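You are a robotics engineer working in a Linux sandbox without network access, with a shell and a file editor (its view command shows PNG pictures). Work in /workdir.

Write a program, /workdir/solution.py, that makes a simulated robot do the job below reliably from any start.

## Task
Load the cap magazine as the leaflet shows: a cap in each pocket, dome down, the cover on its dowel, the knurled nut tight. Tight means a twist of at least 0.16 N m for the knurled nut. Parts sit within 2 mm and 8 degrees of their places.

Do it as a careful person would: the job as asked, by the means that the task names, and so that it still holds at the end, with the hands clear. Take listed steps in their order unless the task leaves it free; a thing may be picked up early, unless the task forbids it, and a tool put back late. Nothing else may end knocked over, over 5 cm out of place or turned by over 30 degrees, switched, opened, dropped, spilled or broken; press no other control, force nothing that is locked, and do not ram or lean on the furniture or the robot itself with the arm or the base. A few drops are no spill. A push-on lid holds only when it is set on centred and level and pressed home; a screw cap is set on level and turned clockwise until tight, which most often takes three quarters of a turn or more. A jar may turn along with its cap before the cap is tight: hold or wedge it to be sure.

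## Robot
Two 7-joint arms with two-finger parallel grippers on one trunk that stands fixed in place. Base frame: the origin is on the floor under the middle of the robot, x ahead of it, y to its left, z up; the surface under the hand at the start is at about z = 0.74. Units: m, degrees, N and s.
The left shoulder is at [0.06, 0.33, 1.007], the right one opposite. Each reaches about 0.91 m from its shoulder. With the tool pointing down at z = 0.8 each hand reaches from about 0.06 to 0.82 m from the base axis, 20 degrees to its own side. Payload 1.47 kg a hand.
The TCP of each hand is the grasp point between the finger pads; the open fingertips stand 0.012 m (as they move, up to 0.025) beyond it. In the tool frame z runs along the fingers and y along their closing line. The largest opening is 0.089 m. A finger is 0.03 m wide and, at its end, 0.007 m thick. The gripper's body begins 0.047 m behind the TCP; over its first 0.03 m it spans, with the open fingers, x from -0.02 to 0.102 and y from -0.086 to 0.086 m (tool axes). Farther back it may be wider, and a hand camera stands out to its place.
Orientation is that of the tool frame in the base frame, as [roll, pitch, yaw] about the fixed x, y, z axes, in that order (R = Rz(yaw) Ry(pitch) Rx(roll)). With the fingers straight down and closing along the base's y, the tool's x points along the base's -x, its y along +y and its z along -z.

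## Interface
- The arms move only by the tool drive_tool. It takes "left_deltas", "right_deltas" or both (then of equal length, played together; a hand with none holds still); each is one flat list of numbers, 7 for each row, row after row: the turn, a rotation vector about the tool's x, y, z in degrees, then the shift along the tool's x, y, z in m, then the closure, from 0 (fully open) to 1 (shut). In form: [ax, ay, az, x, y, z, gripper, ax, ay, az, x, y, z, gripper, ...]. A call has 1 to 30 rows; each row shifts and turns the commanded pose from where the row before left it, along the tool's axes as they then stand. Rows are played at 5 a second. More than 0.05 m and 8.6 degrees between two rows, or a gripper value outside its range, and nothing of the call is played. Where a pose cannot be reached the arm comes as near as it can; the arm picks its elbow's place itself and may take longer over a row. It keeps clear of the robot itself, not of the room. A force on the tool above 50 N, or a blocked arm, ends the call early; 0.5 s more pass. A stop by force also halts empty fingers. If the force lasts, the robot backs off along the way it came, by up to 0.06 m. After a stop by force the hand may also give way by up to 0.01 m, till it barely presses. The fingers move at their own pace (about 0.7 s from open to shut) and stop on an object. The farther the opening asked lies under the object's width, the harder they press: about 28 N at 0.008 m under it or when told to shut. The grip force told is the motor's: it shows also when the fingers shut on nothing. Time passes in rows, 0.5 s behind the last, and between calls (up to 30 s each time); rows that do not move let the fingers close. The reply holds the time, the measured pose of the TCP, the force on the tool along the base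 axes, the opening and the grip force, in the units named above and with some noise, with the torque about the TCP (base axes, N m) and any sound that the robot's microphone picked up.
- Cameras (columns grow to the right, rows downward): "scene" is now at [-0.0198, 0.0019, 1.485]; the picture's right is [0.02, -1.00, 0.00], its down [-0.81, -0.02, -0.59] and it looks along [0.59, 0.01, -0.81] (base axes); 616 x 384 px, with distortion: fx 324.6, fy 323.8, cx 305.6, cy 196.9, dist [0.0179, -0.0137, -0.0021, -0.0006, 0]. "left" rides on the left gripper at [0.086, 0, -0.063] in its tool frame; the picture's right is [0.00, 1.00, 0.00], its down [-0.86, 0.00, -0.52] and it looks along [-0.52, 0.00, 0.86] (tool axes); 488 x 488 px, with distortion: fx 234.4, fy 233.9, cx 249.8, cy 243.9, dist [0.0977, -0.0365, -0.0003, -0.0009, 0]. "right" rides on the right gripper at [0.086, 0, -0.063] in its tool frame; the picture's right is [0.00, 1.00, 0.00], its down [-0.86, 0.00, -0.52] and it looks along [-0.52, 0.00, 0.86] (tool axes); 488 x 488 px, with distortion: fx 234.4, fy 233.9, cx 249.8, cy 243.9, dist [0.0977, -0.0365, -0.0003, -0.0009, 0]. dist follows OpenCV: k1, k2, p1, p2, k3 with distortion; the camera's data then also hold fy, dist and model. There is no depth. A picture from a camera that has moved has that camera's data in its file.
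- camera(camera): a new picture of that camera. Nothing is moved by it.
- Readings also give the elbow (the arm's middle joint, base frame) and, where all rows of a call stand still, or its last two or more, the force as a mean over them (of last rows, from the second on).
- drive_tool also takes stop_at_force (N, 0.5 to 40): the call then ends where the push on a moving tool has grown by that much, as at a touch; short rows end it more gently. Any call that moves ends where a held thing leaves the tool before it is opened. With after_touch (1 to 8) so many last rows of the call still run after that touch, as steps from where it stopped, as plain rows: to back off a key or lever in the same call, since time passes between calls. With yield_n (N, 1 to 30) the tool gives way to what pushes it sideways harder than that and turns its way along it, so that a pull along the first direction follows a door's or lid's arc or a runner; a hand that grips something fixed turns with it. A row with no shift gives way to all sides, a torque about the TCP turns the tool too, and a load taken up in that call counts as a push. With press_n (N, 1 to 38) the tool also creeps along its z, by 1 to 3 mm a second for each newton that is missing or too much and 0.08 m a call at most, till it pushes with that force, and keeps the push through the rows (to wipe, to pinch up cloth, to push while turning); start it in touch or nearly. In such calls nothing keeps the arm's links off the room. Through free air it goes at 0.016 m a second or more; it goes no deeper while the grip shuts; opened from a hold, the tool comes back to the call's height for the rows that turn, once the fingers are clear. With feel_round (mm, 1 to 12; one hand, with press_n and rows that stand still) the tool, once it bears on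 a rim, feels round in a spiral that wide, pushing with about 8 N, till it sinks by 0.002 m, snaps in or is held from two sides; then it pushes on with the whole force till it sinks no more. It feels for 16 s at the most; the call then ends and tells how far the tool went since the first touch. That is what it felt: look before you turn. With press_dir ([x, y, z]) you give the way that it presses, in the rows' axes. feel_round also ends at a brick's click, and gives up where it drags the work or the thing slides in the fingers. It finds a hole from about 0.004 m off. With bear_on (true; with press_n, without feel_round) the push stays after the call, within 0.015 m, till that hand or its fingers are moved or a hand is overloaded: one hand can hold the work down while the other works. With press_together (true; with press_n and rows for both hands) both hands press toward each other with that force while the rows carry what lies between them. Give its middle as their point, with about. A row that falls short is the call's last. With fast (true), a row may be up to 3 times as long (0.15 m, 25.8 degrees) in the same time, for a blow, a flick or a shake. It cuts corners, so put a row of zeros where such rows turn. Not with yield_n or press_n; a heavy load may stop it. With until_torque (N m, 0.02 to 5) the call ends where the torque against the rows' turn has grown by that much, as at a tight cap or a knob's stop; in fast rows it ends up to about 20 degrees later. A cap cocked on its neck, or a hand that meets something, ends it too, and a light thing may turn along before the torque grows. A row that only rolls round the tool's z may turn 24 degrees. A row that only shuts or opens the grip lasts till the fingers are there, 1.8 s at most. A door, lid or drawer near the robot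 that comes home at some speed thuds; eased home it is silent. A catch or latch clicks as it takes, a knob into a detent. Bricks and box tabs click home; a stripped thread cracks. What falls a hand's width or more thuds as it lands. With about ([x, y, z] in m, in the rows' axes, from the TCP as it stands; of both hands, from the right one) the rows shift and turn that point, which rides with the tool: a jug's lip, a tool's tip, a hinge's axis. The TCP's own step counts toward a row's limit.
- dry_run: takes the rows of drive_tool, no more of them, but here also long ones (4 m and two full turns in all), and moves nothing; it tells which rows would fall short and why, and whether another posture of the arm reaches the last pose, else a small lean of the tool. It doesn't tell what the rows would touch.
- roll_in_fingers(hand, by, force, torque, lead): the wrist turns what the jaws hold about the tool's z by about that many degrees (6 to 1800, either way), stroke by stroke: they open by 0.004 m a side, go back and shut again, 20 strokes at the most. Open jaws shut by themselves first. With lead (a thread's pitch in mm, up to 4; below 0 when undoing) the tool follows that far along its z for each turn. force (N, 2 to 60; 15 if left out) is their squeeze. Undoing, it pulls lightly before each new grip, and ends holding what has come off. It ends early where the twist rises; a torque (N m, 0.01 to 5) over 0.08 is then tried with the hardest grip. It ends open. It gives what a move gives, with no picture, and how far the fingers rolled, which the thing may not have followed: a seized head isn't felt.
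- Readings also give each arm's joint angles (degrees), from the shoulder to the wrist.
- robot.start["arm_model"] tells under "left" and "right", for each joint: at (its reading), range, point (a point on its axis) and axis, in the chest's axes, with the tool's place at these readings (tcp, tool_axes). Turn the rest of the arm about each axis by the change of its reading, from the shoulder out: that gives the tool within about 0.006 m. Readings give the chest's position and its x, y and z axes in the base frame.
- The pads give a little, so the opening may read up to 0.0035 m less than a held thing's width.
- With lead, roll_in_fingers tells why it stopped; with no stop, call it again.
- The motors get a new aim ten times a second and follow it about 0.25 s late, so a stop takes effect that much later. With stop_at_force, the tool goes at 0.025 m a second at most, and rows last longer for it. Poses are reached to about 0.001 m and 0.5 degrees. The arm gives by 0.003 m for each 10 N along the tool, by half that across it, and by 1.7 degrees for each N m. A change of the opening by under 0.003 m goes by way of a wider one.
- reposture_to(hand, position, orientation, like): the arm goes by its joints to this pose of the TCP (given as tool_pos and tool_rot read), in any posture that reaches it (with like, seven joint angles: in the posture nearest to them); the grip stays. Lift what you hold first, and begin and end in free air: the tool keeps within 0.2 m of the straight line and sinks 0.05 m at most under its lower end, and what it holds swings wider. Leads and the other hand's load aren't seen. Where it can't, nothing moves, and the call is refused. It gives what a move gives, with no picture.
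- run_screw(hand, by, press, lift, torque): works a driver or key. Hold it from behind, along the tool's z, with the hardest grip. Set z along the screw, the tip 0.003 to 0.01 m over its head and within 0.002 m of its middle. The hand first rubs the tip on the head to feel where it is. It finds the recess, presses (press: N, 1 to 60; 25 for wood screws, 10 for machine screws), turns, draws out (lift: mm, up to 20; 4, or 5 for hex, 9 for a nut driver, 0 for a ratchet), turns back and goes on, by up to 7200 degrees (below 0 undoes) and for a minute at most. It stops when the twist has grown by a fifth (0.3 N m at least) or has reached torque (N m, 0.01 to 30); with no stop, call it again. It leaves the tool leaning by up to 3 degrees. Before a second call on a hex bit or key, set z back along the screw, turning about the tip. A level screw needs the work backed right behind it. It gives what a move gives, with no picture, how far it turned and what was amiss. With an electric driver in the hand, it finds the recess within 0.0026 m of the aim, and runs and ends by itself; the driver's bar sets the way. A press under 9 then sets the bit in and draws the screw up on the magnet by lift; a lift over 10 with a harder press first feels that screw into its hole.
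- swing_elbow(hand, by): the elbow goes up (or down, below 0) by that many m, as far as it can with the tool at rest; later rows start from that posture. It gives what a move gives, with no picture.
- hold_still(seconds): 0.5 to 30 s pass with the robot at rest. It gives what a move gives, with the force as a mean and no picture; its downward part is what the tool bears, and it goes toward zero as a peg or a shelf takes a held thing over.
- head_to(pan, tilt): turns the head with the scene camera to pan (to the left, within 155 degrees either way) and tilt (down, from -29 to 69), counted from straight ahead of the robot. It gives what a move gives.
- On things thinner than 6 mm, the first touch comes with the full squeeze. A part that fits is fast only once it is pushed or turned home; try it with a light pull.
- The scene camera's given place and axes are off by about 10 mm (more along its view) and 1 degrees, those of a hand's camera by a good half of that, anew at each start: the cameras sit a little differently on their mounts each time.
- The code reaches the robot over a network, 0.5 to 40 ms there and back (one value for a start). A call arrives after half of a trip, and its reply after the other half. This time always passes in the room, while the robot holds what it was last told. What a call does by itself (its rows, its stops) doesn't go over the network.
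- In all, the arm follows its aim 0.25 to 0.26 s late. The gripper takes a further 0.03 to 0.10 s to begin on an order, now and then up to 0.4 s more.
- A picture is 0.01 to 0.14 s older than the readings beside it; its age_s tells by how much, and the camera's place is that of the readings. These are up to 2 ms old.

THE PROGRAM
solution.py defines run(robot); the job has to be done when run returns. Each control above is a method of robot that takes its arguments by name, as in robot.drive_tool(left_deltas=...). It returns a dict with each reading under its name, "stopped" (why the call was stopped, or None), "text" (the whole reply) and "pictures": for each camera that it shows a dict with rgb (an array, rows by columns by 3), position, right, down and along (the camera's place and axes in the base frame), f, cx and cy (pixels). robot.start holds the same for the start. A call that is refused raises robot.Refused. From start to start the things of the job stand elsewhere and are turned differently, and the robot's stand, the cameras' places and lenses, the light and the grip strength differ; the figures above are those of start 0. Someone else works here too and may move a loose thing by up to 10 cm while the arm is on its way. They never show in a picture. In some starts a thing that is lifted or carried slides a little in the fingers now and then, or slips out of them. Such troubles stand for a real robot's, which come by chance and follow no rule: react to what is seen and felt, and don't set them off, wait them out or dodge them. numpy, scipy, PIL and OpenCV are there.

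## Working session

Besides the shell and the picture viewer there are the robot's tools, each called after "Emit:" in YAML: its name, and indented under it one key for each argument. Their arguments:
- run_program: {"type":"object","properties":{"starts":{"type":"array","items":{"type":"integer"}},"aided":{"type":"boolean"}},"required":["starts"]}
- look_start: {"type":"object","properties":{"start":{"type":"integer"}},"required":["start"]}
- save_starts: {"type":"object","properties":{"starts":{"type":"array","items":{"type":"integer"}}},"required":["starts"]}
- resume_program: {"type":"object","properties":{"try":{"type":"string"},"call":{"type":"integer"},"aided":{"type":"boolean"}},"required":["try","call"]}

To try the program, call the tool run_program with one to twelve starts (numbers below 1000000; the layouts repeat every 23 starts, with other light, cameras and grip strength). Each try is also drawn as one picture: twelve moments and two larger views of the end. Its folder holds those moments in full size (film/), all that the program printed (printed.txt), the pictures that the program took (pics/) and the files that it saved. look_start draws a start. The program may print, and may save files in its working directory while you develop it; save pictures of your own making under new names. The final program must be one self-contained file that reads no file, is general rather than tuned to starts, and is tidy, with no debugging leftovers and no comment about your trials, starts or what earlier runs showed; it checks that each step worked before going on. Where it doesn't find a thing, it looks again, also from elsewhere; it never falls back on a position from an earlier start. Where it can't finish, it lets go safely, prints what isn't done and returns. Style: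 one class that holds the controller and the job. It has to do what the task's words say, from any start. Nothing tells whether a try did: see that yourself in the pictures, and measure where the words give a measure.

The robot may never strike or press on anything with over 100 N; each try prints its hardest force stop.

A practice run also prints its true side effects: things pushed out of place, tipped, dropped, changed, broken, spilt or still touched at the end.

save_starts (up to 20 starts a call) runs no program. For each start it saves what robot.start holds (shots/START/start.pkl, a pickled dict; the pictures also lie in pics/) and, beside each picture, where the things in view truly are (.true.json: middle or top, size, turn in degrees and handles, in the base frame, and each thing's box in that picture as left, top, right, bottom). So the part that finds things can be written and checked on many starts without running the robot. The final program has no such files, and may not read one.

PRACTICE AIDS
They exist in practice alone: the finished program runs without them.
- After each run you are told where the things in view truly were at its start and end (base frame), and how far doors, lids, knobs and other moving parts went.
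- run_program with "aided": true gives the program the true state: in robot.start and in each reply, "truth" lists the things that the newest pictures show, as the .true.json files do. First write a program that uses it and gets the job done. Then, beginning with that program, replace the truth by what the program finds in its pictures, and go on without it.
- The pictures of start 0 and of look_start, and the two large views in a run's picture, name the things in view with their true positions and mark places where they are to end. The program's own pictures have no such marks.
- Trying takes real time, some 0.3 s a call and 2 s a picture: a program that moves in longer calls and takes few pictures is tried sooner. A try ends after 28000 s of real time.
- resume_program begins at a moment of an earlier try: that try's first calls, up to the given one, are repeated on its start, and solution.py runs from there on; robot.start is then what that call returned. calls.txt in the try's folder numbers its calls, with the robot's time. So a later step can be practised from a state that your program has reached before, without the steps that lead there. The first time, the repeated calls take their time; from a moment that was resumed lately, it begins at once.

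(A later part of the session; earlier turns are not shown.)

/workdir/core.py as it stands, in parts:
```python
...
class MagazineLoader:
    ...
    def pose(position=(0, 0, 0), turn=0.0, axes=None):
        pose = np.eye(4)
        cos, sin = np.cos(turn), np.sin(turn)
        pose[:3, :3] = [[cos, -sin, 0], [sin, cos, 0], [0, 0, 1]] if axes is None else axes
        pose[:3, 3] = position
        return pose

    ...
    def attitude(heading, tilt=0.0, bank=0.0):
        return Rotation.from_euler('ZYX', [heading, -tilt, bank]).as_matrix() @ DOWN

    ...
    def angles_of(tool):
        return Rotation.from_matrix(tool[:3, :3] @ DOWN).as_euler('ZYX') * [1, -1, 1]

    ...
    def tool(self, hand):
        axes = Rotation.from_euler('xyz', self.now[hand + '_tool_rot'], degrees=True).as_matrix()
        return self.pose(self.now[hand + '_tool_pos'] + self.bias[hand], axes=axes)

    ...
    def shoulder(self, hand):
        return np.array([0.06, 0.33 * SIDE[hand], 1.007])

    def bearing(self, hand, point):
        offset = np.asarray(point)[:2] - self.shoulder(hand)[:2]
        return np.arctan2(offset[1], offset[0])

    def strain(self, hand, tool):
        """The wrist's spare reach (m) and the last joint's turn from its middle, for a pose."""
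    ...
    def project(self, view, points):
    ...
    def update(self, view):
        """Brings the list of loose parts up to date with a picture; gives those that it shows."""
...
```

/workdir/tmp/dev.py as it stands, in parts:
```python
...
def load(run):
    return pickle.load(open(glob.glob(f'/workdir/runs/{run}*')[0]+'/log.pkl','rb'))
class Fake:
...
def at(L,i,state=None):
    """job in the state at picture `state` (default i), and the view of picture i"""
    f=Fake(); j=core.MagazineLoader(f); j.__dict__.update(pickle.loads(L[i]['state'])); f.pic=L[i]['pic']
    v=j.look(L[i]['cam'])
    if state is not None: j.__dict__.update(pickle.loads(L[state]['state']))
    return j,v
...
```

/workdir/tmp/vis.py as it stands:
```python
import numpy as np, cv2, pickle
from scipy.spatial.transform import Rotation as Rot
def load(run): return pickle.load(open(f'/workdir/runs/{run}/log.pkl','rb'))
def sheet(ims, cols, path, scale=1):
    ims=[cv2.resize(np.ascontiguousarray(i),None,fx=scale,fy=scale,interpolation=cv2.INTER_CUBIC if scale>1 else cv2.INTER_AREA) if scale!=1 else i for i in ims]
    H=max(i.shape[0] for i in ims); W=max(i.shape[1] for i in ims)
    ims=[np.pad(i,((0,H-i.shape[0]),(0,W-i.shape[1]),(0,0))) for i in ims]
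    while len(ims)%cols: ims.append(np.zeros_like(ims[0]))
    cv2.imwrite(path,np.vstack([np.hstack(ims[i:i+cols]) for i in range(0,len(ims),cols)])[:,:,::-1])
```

View /workdir/tmp/o.png

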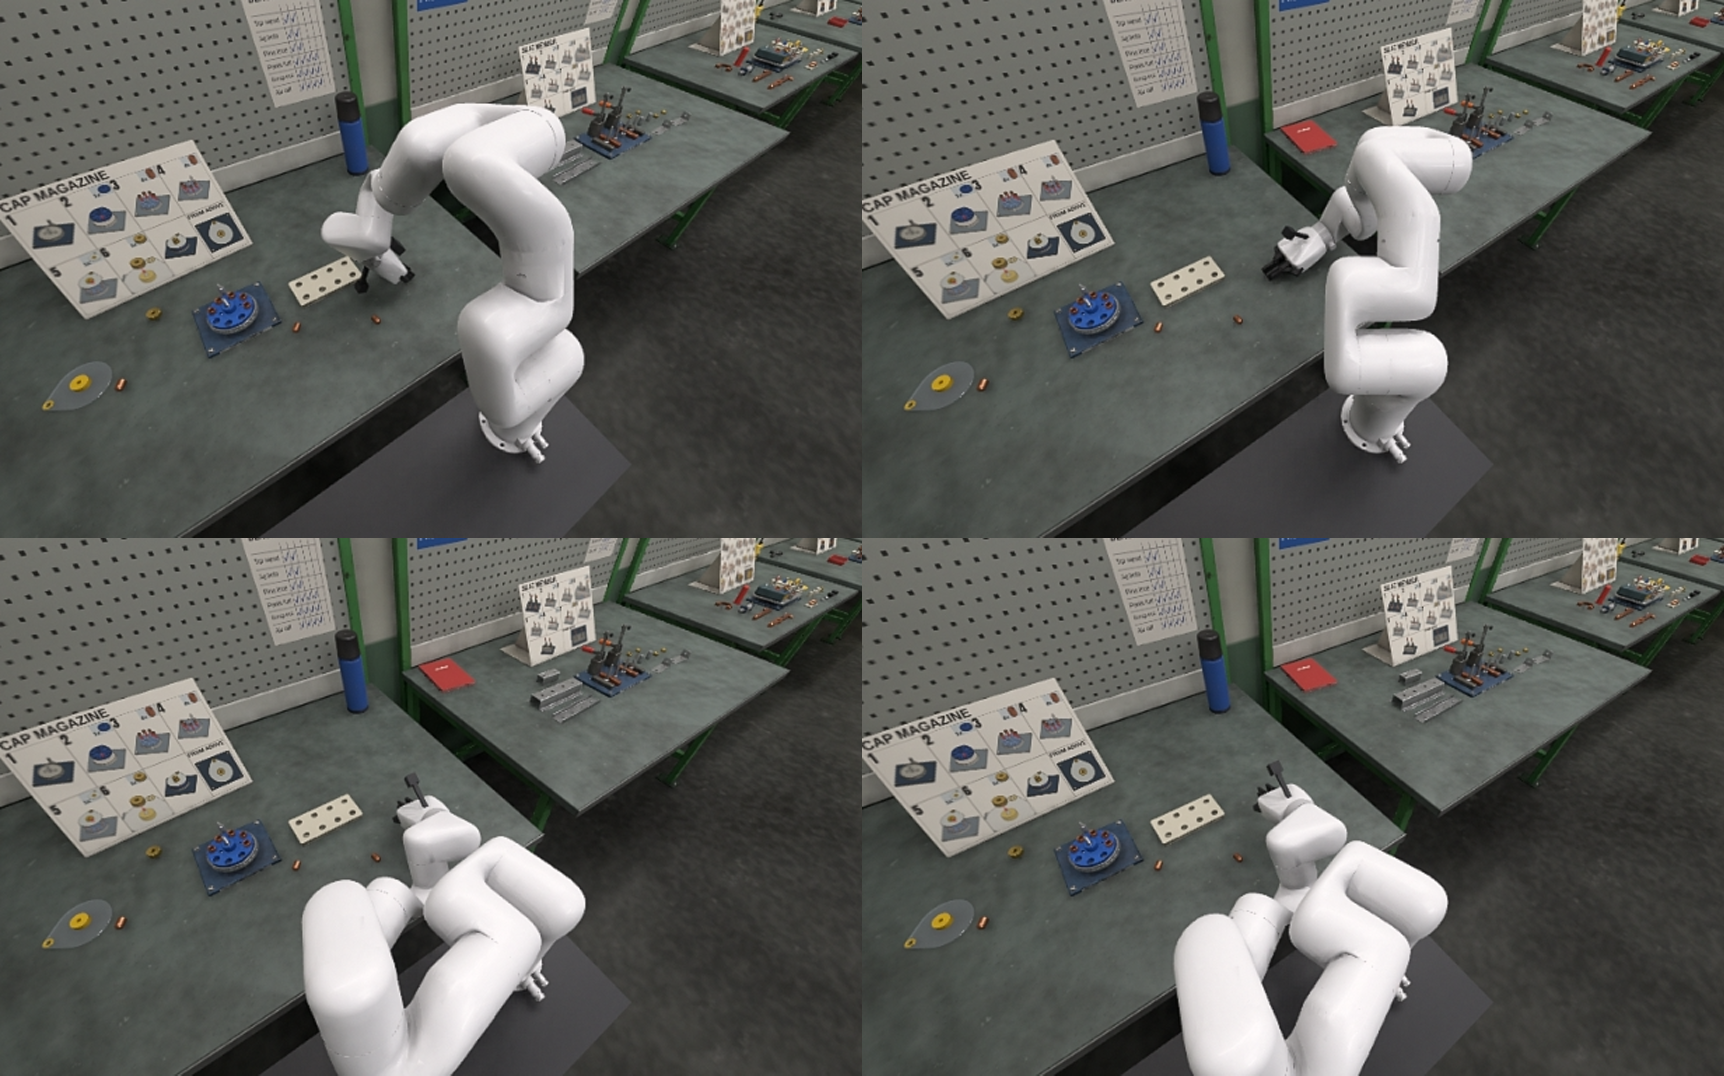

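```bash
cd /workdir/tmp; cat > a10.py <<'E'
from dev import *
def posture(j,hand,tool):
    along=tool[:3,2]; hub=forearm=tool[:3,3]-0.247*along-j.shoulder(hand)
    for _ in range(5):
        out=forearm-(forearm@along)*along; out/=np.linalg.norm(out)+1e-9
        wrist=hub-0.076*out; d=np.linalg.norm(wrist)
        slope=np.arcsin(wrist[2]/d)-np.arccos(min(1,(d*d+0.0347)/(0.7024*d)))-0.2225
        forearm=np.r_[np.cos(slope)*wrist[:2]/np.hypot(*wrist[:2]),np.sin(slope)]
    return 0.649-d,np.degrees(np.arccos(forearm@along)),np.degrees(np.arctan2(out@tool[:3,1],out@tool[:3,0]))
L=load('012_start3')
for i in list(range(1,24))+list(range(24,71,3)):
    st=pickle.loads(L[i]['state']); j=core.MagazineLoader(Fake()); j.__dict__.update(st); h=L[i]['cam']
    t=j.tool(h); print(i,h,np.degrees(j.angles_of(t)).round(),np.round(posture(j,h,t),2),round(j.strain(h,t)[0],3),st['now'][h+'_joint angles'])
spot=np.array([.5,-.36,.74])
for roll,tilt in ((0,0),(90,0),(90,-25),(90,66),(45,66),(0,57),(0,25),(120,66),(150,-25)):
    ax=j.attitude(j.bearing('right',spot)+np.radians(roll),np.radians(tilt)); print(roll,tilt,np.round(posture(j,'right',j.pose(spot+[0,0,.01]-ax[:,2]*.025,axes=ax)),2))
ims=[]
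for i in (66,67,68,69):
    j,v=at(L,i); uv=j.project(v,[.593,.305,.748])[0].astype(int)
    ims.append(v.rgb[uv[1]-25:uv[1]+25,uv[0]-25:uv[0]+25])
sheet(ims,4,'/workdir/tmp/o.png',8)
E
python a10.py
```

```text
1 right [35. 30. -0.] [ 0.18 16.76 -0.74] 0.18 [10.3, 25.2, 25.2, 109.7, -27.0, 19.2, 19.3]
2 right [-31.  -0.   0.] [  0.04  71.04 -66.27] 0.035 [27.3, 48.8, 14.6, 61.0, -11.5, 71.6, 71.5]
3 right [-105.   -0.   -0.] [   0.02   73.96 -139.65] 0.023 [34.1, 52.6, 0.9, 53.5, -0.4, 73.8, 139.9]
4 right [-26.  25.   0.] [  0.1   52.29 -88.35] 0.101 [41.1, 36.6, 4.6, 86.4, -33.5, 53.3, 90.1]
5 right [ 34. -12.  -0.] [ 0.02 87.53  0.02] 0.024 [22.8, 52.2, 23.1, 53.8, -17.2, 88.9, 7.3]
6 right [94. 25. -0.] [ 0.1  52.01 88.1 ] 0.1 [-12.0, 47.7, 48.6, 87.5, -13.6, 48.2, -63.0]
7 right [173.   0.   0.] [  0.02  74.76 139.75] 0.021 [14.2, 60.2, 44.4, 50.8, -37.9, 80.7, -125.8]
8 right [99.  0. -0.] [ 0.04 70.74 66.56] 0.035 [13.4, 53.4, 36.1, 59.9, -29.3, 74.7, -53.9]
9 right [32. 30.  0.] [ 0.15 28.59  0.27] 0.152 [5.7, 20.6, 29.6, 102.8, -18.3, 29.9, 12.0]
10 right [12. 30. -0.] [ 0.29 22.51  0.95] 0.292 [-9.0, -10.1, 20.3, 136.8, 8.7, 22.6, -6.9]
11 right [21. 30.  0.] [ 0.46 41.03 -1.  ] 0.456 [7.0, -62.2, 16.0, 168.8, 23.0, 43.8, -15.7]
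12 left [-25.  30.  -0.] [ 0.25 11.51  0.36] 0.248 [0.9, 12.5, 23.2, 126.8, -17.1, 12.0, 13.2]
13 left [-91.   0.  -0.] [  0.08  63.11 -66.87] 0.08 [-0.1, 41.4, 34.6, 79.9, -23.9, 66.1, -53.5]
14 left [-166.   -0.   -0.] [   0.06   65.04 -140.18] 0.064 [-3.8, 49.5, 46.7, 73.2, -36.1, 71.7, -122.3]
15 left [-86.  25.  -0.] [  0.14  48.22 -92.19] 0.146 [-25.8, 38.2, 48.4, 101.8, -5.6, 42.6, -68.2]
16 left [-26. -12.  -0.] [ 0.04 83.49 -0.17] 0.041 [13.1, 46.3, 21.6, 63.9, -14.4, 84.4, 7.2]
17 left [34. 25. -0.] [ 0.14 47.96 92.67] 0.149 [34.7, 27.4, 2.5, 101.0, -34.4, 48.2, 93.6]
18 left [114.  -0.   0.] [  0.06  65.62 140.11] 0.063 [26.3, 40.6, 0.0, 74.1, 0.2, 65.4, 140.1]
19 left [39.  0.  0.] [ 0.08 62.63 67.02] 0.08 [18.5, 37.2, 12.5, 81.0, -8.7, 62.8, 71.8]
20 left [-25.  30.  -0.] [ 0.2  25.73  0.13] 0.198 [2.9, 9.8, 22.9, 115.4, -7.9, 25.8, 5.5]
21 left [-1. 30.  0.] [ 0.3  22.64 -0.41] 0.302 [-8.9, -11.5, 9.8, 139.0, 5.0, 22.5, -4.0]
22 left [-6. 30. -0.] [ 0.47 47.29 -0.1 ] 0.469 [-2.1, -69.9, 7.5, 172.1, 11.7, 48.2, -8.7]
23 left [-30.  -0.  -0.] [  0.25  46.68 -16.52] 0.253 [1.2, 5.2, 12.7, 128.5, -1.4, 46.5, -15.3]
24 left [-30.  -0.  -0.] [  0.26  37.43 -16.82] 0.265 [1.5, 12.0, 11.9, 131.0, -3.8, 37.3, -13.9]
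27 left [-9.  1. -0.] [ 0.09 59.99 17.27] 0.086 [17.4, 36.9, 11.9, 83.2, -8.3, 60.1, 22.0]
30 left [15.  0.  0.] [ 0.1  58.57 21.98] 0.102 [2.9, 33.3, 4.6, 88.4, -3.2, 58.4, 23.7]
33 left [-30.  32.  -0.] [  0.05  21.95 -13.86] 0.055 [13.8, 57.1, 14.2, 70.5, -14.9, 22.2, 0.2]
36 left [-0. -0. -0.] [ 0.11 57.09 13.91] 0.114 [6.5, 31.1, 9.4, 92.3, -5.4, 57.0, 17.5]
39 left [-57.  -0.  -0.] [  0.06  62.39 -33.68] 0.062 [11.1, 45.8, 18.9, 73.6, -14.8, 63.3, -25.9]
42 right [150.  12.  -0.] [  0.05  70.45 140.26] 0.053 [3.5, 50.6, 15.6, 69.4, -3.5, 70.1, -133.9]
45 right [32. 12. -0.] [ 0.1  43.7   1.58] 0.097 [36.3, 38.0, -7.4, 86.6, 6.7, 43.8, -5.3]
48 left [-30.  -0.  -0.] [ 0.2  42.13 -0.57] 0.2 [6.8, 24.0, 24.1, 115.8, -13.6, 43.0, 9.2]
51 left [-0. -0.  0.] [ 0.03 70.13 46.72] 0.033 [36.0, 51.5, 19.6, 60.0, -16.1, 70.9, 53.9]
54 left [-32.  30.   0.] [ 0.26 13.87  0.08] 0.26 [-1.2, 7.8, 32.1, 129.7, -13.0, 14.0, 9.8]
57 right [-0. -0.  0.] [ 0.12 50.54 -0.33] 0.116 [-7.5, 37.2, 9.2, 92.7, -7.2, 50.7, 4.7]
60 right [-13.   0.   0.] [  0.07  61.03 -45.02] 0.072 [23.2, 42.0, 12.8, 77.4, -9.8, 61.5, 50.3]
63 right [15.  0. -0.] [ 0.35 33.13 -1.71] 0.349 [3.9, -1.8, 12.3, 148.7, 0.2, 33.1, 1.2]
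66 left [60. 22. -0.] [ 0.21 43.23 93.27] 0.219 [-13.0, 16.4, 25.3, 118.1, -39.9, 46.6, 98.9]
69 left [-120.   12.   -0.] [   0.15   61.53 -127.51] 0.146 [-52.3, 43.0, 63.9, 100.7, -29.7, 66.3, -100.0]
0 0 [ 0.28 30.55  0.  ]
90 0 [ 0.28 30.55 90.  ]
90 -25 [ 0.26 43.07 49.37]
90 66 [  0.18  81.07 155.19]
45 66 [  0.33  63.2  168.39]
0 57 [  0.39  45.82 180.  ]
0 25 [ 0.39 13.05 -0.  ]
120 66 [  0.08 100.62 154.7 ]
150 -25 [ 0.35 11.74 92.41]
```

View /workdir/tmp/o.png

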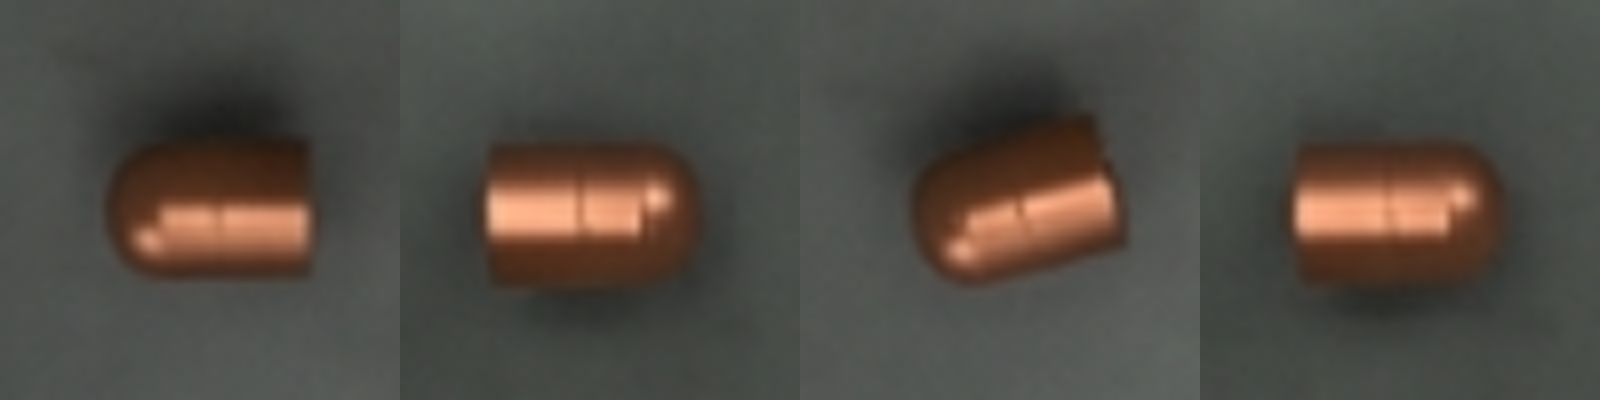

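```bash
cd /workdir && ls && wc -l core.py tail.py && sed -n 1,380p core.py
```

```text
core.py
pics
runs
shots
solution.py
start0
tail.py
tmp
 1048 core.py
   62 tail.py
 1110 total
"""Loads the cap magazine: the rotor, eight caps, the cover and the knurled nut.

Poses are 4 x 4 matrices in the robot's base frame. A part's frame has its origin in the middle
of its underside and z along its axis; the magazine's frame stands on the bench under the
spindle, with x toward the dowel. The tool's attitude is told by its heading (the side that its
camera is on) and its tilt (the fingers swung out toward that side).
"""
from types import SimpleNamespace as Record

import cv2
import numpy as np
from scipy.ndimage import gaussian_filter1d, map_coordinates
from scipy.optimize import least_squares
from scipy.spatial.transform import Rotation

HANDS = ('left', 'right')
SIDE = {'left': 1, 'right': -1}
DOWN = np.diag([1.0, -1.0, -1.0])
CAMERA_MOUNT = np.array([0.0861, 0.0, -0.0632])
FULL_OPENING = 0.0889
BENCH_GUESS = 0.74

# The magazine: heights over the bench, and places in its own frame.
PLATE_MIDDLE, PLATE_HALF, PLATE_TOP = np.array([0.0077, 0.0]), np.array([0.0776, 0.085]), 0.0103
DISH_RADIUS, DISH_RIM, DISH_FLOOR = 0.0556, 0.0419, 0.0336
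SPINDLE_TOP, DOWEL_TOP, DOWEL_AT = 0.090, 0.076, 0.0635
DISC_RADIUS, DISC_TOP = 0.0505, 0.014
POCKET_AT, POCKET_RADIUS, PIN_AT = 0.0393, 0.0085, 0.022
POCKET_ANGLES = np.radians(22.5 + 45 * np.arange(8))
THREAD_PITCH = 1.25
NUT_TORQUE = 0.3

# rings: (radius, height) of the outline; width: what the fingers grip; floor: how low they go.
PARTS = {
    'rotor': Record(rings=((0.0505, 0), (0.0505, 0.014), (0.014, 0.030)), width=0.028, top=0.030,
                    floor=0.017, radius=0.0505, round=False),
    'cap': Record(rings=((0.005, 0), (0.008, 0.006), (0.008, 0.023)), width=0.016, top=0.023,
                  floor=0.013, radius=0.008, round=True),
    'cover': Record(rings=((0.055, 0), (0.055, 0.004), (0.017, 0.016)), width=0.034, top=0.016,
                    floor=0.0062, radius=0.055, round=False),
    'nut': Record(rings=((0.008, 0), (0.015, 0.006), (0.015, 0.018)), width=0.030, top=0.018,
                  floor=0.005, radius=0.015, round=True),
}


class MagazineLoader:
    def __init__(self, robot):
        self.robot = robot
        self.now = dict(robot.start)
        self.closure = dict.fromkeys(HANDS, 0.0)
        self.bias = {hand: np.zeros(3) for hand in HANDS}
        self.mount_error = {camera: np.zeros(6) for camera in (*HANDS, 'scene')}
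        self.bench_colour = {}
        self.magazine = {}
        self.parked = set()
        self.things = []
        self.tray = None
        self.leaflet = None
        self.rotor = None
        self.filled = set()
        self.covered = False
        self.held = {}

    # ------------------------------------------------------------------ geometry

    @staticmethod
    def pose(position=(0, 0, 0), turn=0.0, axes=None):
        pose = np.eye(4)
        cos, sin = np.cos(turn), np.sin(turn)
        pose[:3, :3] = [[cos, -sin, 0], [sin, cos, 0], [0, 0, 1]] if axes is None else axes
        pose[:3, 3] = position
        return pose

    @staticmethod
    def carry(pose, points):
        return np.asarray(points) @ pose[:3, :3].T + pose[:3, 3]

    @staticmethod
    def wrap(angle):
        return (angle + np.pi) % (2 * np.pi) - np.pi

    @staticmethod
    def turn_of(pose):
        return np.arctan2(pose[1, 0], pose[0, 0])

    @staticmethod
    def shifted(pose, shift):
        pose = pose.copy()
        pose[:3, 3] += shift
        return pose

    @staticmethod
    def attitude(heading, tilt=0.0, bank=0.0):
        return Rotation.from_euler('ZYX', [heading, -tilt, bank]).as_matrix() @ DOWN

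    @staticmethod
    def angles_of(tool):
        return Rotation.from_matrix(tool[:3, :3] @ DOWN).as_euler('ZYX') * [1, -1, 1]

    @staticmethod
    def ring(radius, height, count, middle=(0, 0)):
        angle = (np.arange(count) + 0.5) * 2 * np.pi / count
        return np.stack([middle[0] + radius * np.cos(angle), middle[1] + radius * np.sin(angle),
                         np.full(count, height)], 1)

    @staticmethod
    def tip_length(opening):
        """How far the fingertips stand beyond the TCP; the fingers swing on 55 mm links."""
        return np.sqrt(0.055 ** 2 - (opening / 2 - 0.009) ** 2) - 0.030

    def gripper_boxes(self, opening):
        """The hand as boxes (lower and upper corner) in the tool frame."""
        inner, tip = opening / 2, self.tip_length(opening)
        boxes = [((0.068, -0.02, -0.085), (0.102, 0.02, -0.047)),
                 ((-0.02, -0.06, -0.077), (0.02, 0.06, -0.047)),
                 ((-0.042, -0.062, -0.15), (0.042, 0.062, -0.077))]
        for thickness, half, far, near in ((0.0065, 0.015, 0.0, 0.013), (0.012, 0.015, 0.013, 0.04),
                                           (0.02, 0.018, 0.04, 0.05), (0.044, 0.02, 0.05, 0.07)):
            boxes.append(((-half, inner, tip - near), (half, inner + thickness, tip - far)))
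            boxes.append(((-half, -inner - thickness, tip - near), (half, -inner, tip - far)))
        return np.array(boxes)

    def gripper_points(self, opening):
        points = []
        for low, high in self.gripper_boxes(opening):
            step = 0.008 if high[2] > -0.02 else 0.016
            counts = np.ceil((high - low) / step).astype(int) + 1
            grid = np.stack(np.meshgrid(*map(np.linspace, low, high, counts)), -1).reshape(-1, 3)
            points.append(grid[((grid == low) | (grid == high)).any(1)])
        return np.vstack(points)

    def part_points(self, kind):
        points = [self.ring(radius, height, 24 if radius > 0.02 else 8)
                  for radius, height in PARTS[kind].rings]
        if kind == 'cover':
            points.append(self.ring(0.011, 0, 8, (DOWEL_AT, 0)))
        return np.vstack(points)

    def middle_of(self, thing):
        return self.carry(thing.pose, [0, 0, PARTS[thing.kind].top / 2])

    # ------------------------------------------------------------------ the arms

    def ask(self, control, **arguments):
        reply = getattr(self.robot, control)(**arguments)
        self.now.update(reply)
        return reply

    def tool(self, hand):
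        axes = Rotation.from_euler('xyz', self.now[hand + '_tool_rot'], degrees=True).as_matrix()
        return self.pose(self.now[hand + '_tool_pos'] + self.bias[hand], axes=axes)

    def opening(self, hand):
        return self.now[hand + '_gripper_width']

    def shoulder(self, hand):
        return np.array([0.06, 0.33 * SIDE[hand], 1.007])

    def bearing(self, hand, point):
        offset = np.asarray(point)[:2] - self.shoulder(hand)[:2]
        return np.arctan2(offset[1], offset[0])

    def strain(self, hand, tool):
        """The wrist's spare reach (m) and the last joint's turn from its middle, for a pose."""
        along = tool[:3, 2]
        wrist = tool[:3, 3] - 0.247 * along
        offset = wrist - self.shoulder(hand)
        axial = offset @ along
        radial = np.linalg.norm(offset - axial * along)
        heading = np.arctan2(tool[0, 1], -tool[1, 1])
        return 0.649 - np.hypot(axial, radial - 0.076), self.wrap(heading - self.bearing(hand, wrist))

    def within_reach(self, hand, tool, spare=0.02):
        """The pose, drawn toward the shoulder as far as the arm needs."""
        bearing = self.bearing(hand, tool[:3, 3])
        while self.strain(hand, tool)[0] < spare:
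            tool = self.shifted(tool, [-0.005 * np.cos(bearing), -0.005 * np.sin(bearing), 0])
        return tool

    def between(self, hand, start, end, step=0.03, turn=np.radians(7.5)):
        """Poses along a straight move that turns the way the wrist joint allows."""
        angles = []
        for tool in (start, end):
            bearing = self.bearing(hand, tool[:3, 3] - 0.247 * tool[:3, 2])
            heading, tilt, bank = self.angles_of(tool)
            angles.append(np.array([bearing + self.wrap(heading - bearing), tilt, bank]))
        shift, change = end[:3, 3] - start[:3, 3], angles[1] - angles[0]
        if abs(self.wrap(change[0])) < 0.3:
            change[0] = self.wrap(change[0])
        count = int(max(np.linalg.norm(shift) / step, np.linalg.norm(change) / turn)) + 1
        return [self.pose(start[:3, 3] + shift * share, axes=self.attitude(*(angles[0] + change * share)))
                for share in np.arange(1, count + 1) / count]

    def move(self, hand, *targets, step=0.03, rest=0, **options):
        """Drives through the targets; tells why the arm stopped, or None."""
        self.parked.discard(hand)
        last, rows = self.tool(hand), []
        for target in targets:
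            for tool in self.between(hand, last, target, step):
                change = np.linalg.inv(last) @ tool
                turn = Rotation.from_matrix(change[:3, :3]).as_rotvec(degrees=True)
                rows.append([*turn, *change[:3, 3], self.closure[hand]])
                last = tool
        rows += [[0.0] * 6 + [self.closure[hand]]] * rest
        for first in range(0, len(rows), 30):
            deltas = [float(value) for row in rows[first:first + 30] for value in row]
            stopped = self.ask('drive_tool', **{hand + '_deltas': deltas}, **options)['stopped']
            if stopped:
                return stopped
        return None

    def miss(self, hand, target):
        """The tool's distance from a pose, a degree counted as 2 mm."""
        change = np.linalg.inv(self.tool(hand)) @ target
        return max(np.linalg.norm(change[:3, 3]), Rotation.from_matrix(change[:3, :3]).magnitude() * 0.115)

    def settle(self, hand, target, within=0.0005):
        for _ in range(5):
            if self.miss(hand, target) < within:
                break
            self.move(hand, target, step=0.01)
        return self.miss(hand, target) < 0.002

    def set_fingers(self, hand, opening):
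        closure = float(np.clip(1 - opening / FULL_OPENING, 0, 1))
        if closure != self.closure[hand]:
            self.closure[hand] = closure
            self.ask('drive_tool', **{hand + '_deltas': [0.0] * 6 + [closure]})

    def park(self, hand):
        """Stands the arm aside, elbow up and last joint in the middle of its range."""
        if hand in self.parked:
            return
        tool = self.tool(hand)
        if tool[2, 3] < 0.98:
            self.travel(hand, self.rest_pose(hand))
        rest = self.rest_pose(hand)
        try:
            self.ask('reposture_to', hand=hand, position=rest[:3, 3].tolist(),
                     orientation=Rotation.from_matrix(rest[:3, :3]).as_euler('xyz', degrees=True).tolist(),
                     like=[-20.0, -20.0, 0.0, 120.0, 0.0, 70.0, 0.0])
        except self.robot.Refused:
            self.move(hand, rest)
        self.parked.add(hand)

    def rest_pose(self, hand):
        position = [0.38, 0.47 * SIDE[hand], 1.03]
        return self.pose(position, axes=self.attitude(self.bearing(hand, position)))

    def travel(self, hand, target, ignore=None):
        """Goes up, across and down to the target, no higher than what stands between asks for."""
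        self.park(HANDS[1 - HANDS.index(hand)])
        start = self.tool(hand)
        points = self.gripper_points(max(self.opening(hand), 0.016))
        if hand in self.held:
            held = self.held[hand]
            points = np.vstack([points, self.carry(held.in_tool, self.part_points(held.thing.kind))])
        for height in np.arange(min(start[2, 3], target[2, 3], 0.96), 0.97, 0.015):
            ends = [self.within_reach(hand, self.shifted(end, [0, 0, max(0, height - end[2, 3])]), 0.005)
                    for end in (start, target)]
            way = [ends[0], *self.between(hand, *ends, step=0.015)]
            if all(self.clearance(hand, self.carry(tool, points), ignore) > 0.014 for tool in way):
                break
        stopped = self.move(hand, *ends, target, rest=1)
        if not stopped and self.miss(hand, target) > 0.004:
            stopped = self.move(hand, target, rest=1)
        return not stopped and self.miss(hand, target) < 0.006

    def clearance(self, hand, points, ignore=None):
        """The least distance from the points to anything on the bench but the ignored thing."""
        magazine = self.magazine[hand]
        local = self.carry(np.linalg.inv(magazine), points)
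        points = points - [0, 0, magazine[2, 3]]
        posts = [((0, 0), DISH_RADIUS, DISH_RIM), ((0, 0), 0.005, SPINDLE_TOP),
                 ((DOWEL_AT, 0), 0.007, 0.065), ((DOWEL_AT, 0), 0.004, DOWEL_TOP)]
        if self.rotor is not None:
            posts += [((0, 0), DISC_RADIUS, DISH_FLOOR + DISC_TOP), ((0, 0), 0.014, DISH_FLOOR + 0.030)]
            posts += [(POCKET_AT * np.array([np.cos(angle), np.sin(angle)]), 0.008, DISH_FLOOR + 0.023)
                      for angle in POCKET_ANGLES[sorted(self.filled)]]
        if self.covered:
            posts += [((0, 0), 0.055, DISH_FLOOR + 0.034), ((0, 0), 0.017, DISH_FLOOR + 0.046)]
        gaps = [(np.hypot(*(local[:, :2] - at).T) - radius, local[:, 2] - top) for at, radius, top in posts]
        gaps.append(((np.abs(local[:, :2] - PLATE_MIDDLE) - PLATE_HALF).max(1), local[:, 2] - 0.017))
        if self.tray is not None:
            inside = self.carry(np.linalg.inv(self.tray.pose), points)
            gaps.append(((np.abs(inside[:, :2]) - self.tray.half).max(1), points[:, 2] - 0.014))
        for thing in self.things:
            if thing is not ignore and not any(held.thing is thing for held in self.held.values()):
                outline = self.carry(thing.pose, self.part_points(thing.kind))
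                middle = self.middle_of(thing)[:2]
                radius = np.hypot(*(outline[:, :2] - middle).T).max()
                top = outline[:, 2].max() - magazine[2, 3]
                gaps.append((np.hypot(*(points[:, :2] - middle).T) - radius, points[:, 2] - top))
        least = min(np.maximum(beside, above).min() for beside, above in gaps)
        if self.leaflet is not None:
            front = self.carry(np.linalg.inv(self.leaflet.pose), points)
            before = -front[:, 0] * np.cos(np.radians(26)) + points[:, 2] * np.sin(np.radians(26))
            least = min(least, np.maximum(before, np.abs(front[:, 1]) - self.leaflet.half).min() - 0.005)
        return least

    # ------------------------------------------------------------------ the cameras

    def look(self, camera):
        picture = self.ask('camera', camera=camera)['pictures'][camera]
        view = Record(camera=camera, **picture)
        left, _, right = np.linalg.svd(np.array([view.right, view.down, view.along]).T)
        view.axes, view.boxes = left @ right, None
        rgb = view.rgb.astype(np.float32)
        if camera in HANDS:
            self.bias[camera] += view.position - self.carry(self.tool(camera), CAMERA_MOUNT)
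            view.tool, view.boxes = self.tool(camera), self.gripper_boxes(self.opening(camera))
        if camera not in self.bench_colour:
            grid = np.mgrid[0.3:0.8:0.01, -0.4:0.4:0.01, BENCH_GUESS:1:1].reshape(3, -1).T
            column, row = np.round(self.project(view, grid[self.in_view(view, grid)])).astype(int).T
            self.bench_colour[camera] = np.median(rgb[row, column], 0)
        view.colour = rgb / self.bench_colour[camera]
        view.warm = view.colour[..., 0] - view.colour[..., 2]
        view.blue = -view.warm
        return view

    def eye(self, view):
        error = self.mount_error[view.camera]
        return view.position + view.axes @ error[:3], view.axes @ cv2.Rodrigues(error[3:])[0]

    def project(self, view, points):
        origin, axes = self.eye(view)
        seen = (np.atleast_2d(points) - origin) @ axes
        x, y = np.clip(seen[:, :2] / np.maximum(seen[:, 2:], 1e-6), -1.3, 1.3).T
        k1, k2, p1, p2, k3 = view.dist
        square = x * x + y * y
        gain = 1 + square * (k1 + square * (k2 + square * k3))
        return np.stack([view.f * (x * gain + 2 * p1 * x * y + p2 * (square + 2 * x * x)) + view.cx,
                         view.fy * (y * gain + p1 * (square + 2 * y * y) + 2 * p2 * x * y) + view.cy], 1)

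    def on_level(self, view, pixels, height):
        """Where the rays through the pixels meet a level plane."""
        origin, axes = self.eye(view)
        lens = np.array([[view.f, 0, view.cx], [0, view.fy, view.cy], [0, 0, 1]])
        flat = cv2.undistortPoints(np.array(pixels, float).reshape(-1, 1, 2), lens, np.array(view.dist, float))
        rays = np.c_[flat[:, 0], np.ones(len(flat))] @ axes.T
        return origin + rays * (height - origin[2]) / np.minimum(rays[:, 2:], -1e-3)

    def in_view(self, view, points, margin=0.001):
        """Which points lie in the picture and are not behind the camera's own hand."""
        points = np.atleast_2d(points)
        pixels = self.project(view, points)
        seen = ((pixels > 4) & (pixels < np.array(view.rgb.shape[1::-1]) - 5)).all(1)
        if view.boxes is not None:
            to_tool = np.linalg.inv(view.tool)
            origin = self.carry(to_tool, self.eye(view)[0])
            rays = self.carry(to_tool, points) - origin + 1e-9
            for low, high in view.boxes[1:]:
                first, second = (low - margin - origin) / rays, (high + margin - origin) / rays
                enter, leave = np.minimum(first, second).max(1), np.maximum(first, second).min(1)
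                seen &= (enter > np.minimum(leave, 1)) | (leave < 0)
        return seen

    def from_above(self, view, middle, half, height, cell):
        """The picture laid on a level plane: colours, where they are valid, and the cells' places."""
        steps = np.arange(-half, half + cell / 2, cell)
        x, y = np.meshgrid(middle[0] + steps, middle[1] + steps, indexing='ij')
        places = np.stack([x, y, np.full_like(x, height)], -1)
        pixels = self.project(view, places.reshape(-1, 3)).reshape(*x.shape, 2).astype(np.float32)
        valid = self.in_view(view, places.reshape(-1, 3), 0.003).reshape(x.shape)
        return cv2.remap(view.colour, pixels[..., 0], pixels[..., 1], cv2.INTER_LINEAR), valid, places

    @staticmethod
    def warmth(colour):
        return (colour[..., 0] - colour[..., 2]) / (colour[..., 0] + colour[..., 2] + 0.3)

    # ------------------------------------------------------------------ fitting outlines

    def normals(self, view, points, tangents):
        step = self.project(view, points + 1e-3 * tangents) - self.project(view, points)
        return np.stack([-step[:, 1], step[:, 0]], 1) / (np.linalg.norm(step, axis=1)[:, None] + 1e-12)

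    def circle_edge(self, view, pose, radius, height, count, middle=(0, 0), hole=False):
        """Points on a circle of a part's upper face, and in the picture their normals off the face."""
        points = self.ring(radius, height, count, middle)
        tangents = np.cross([0, 0, -1 if hole else 1], points - [*middle, height]) / radius
```

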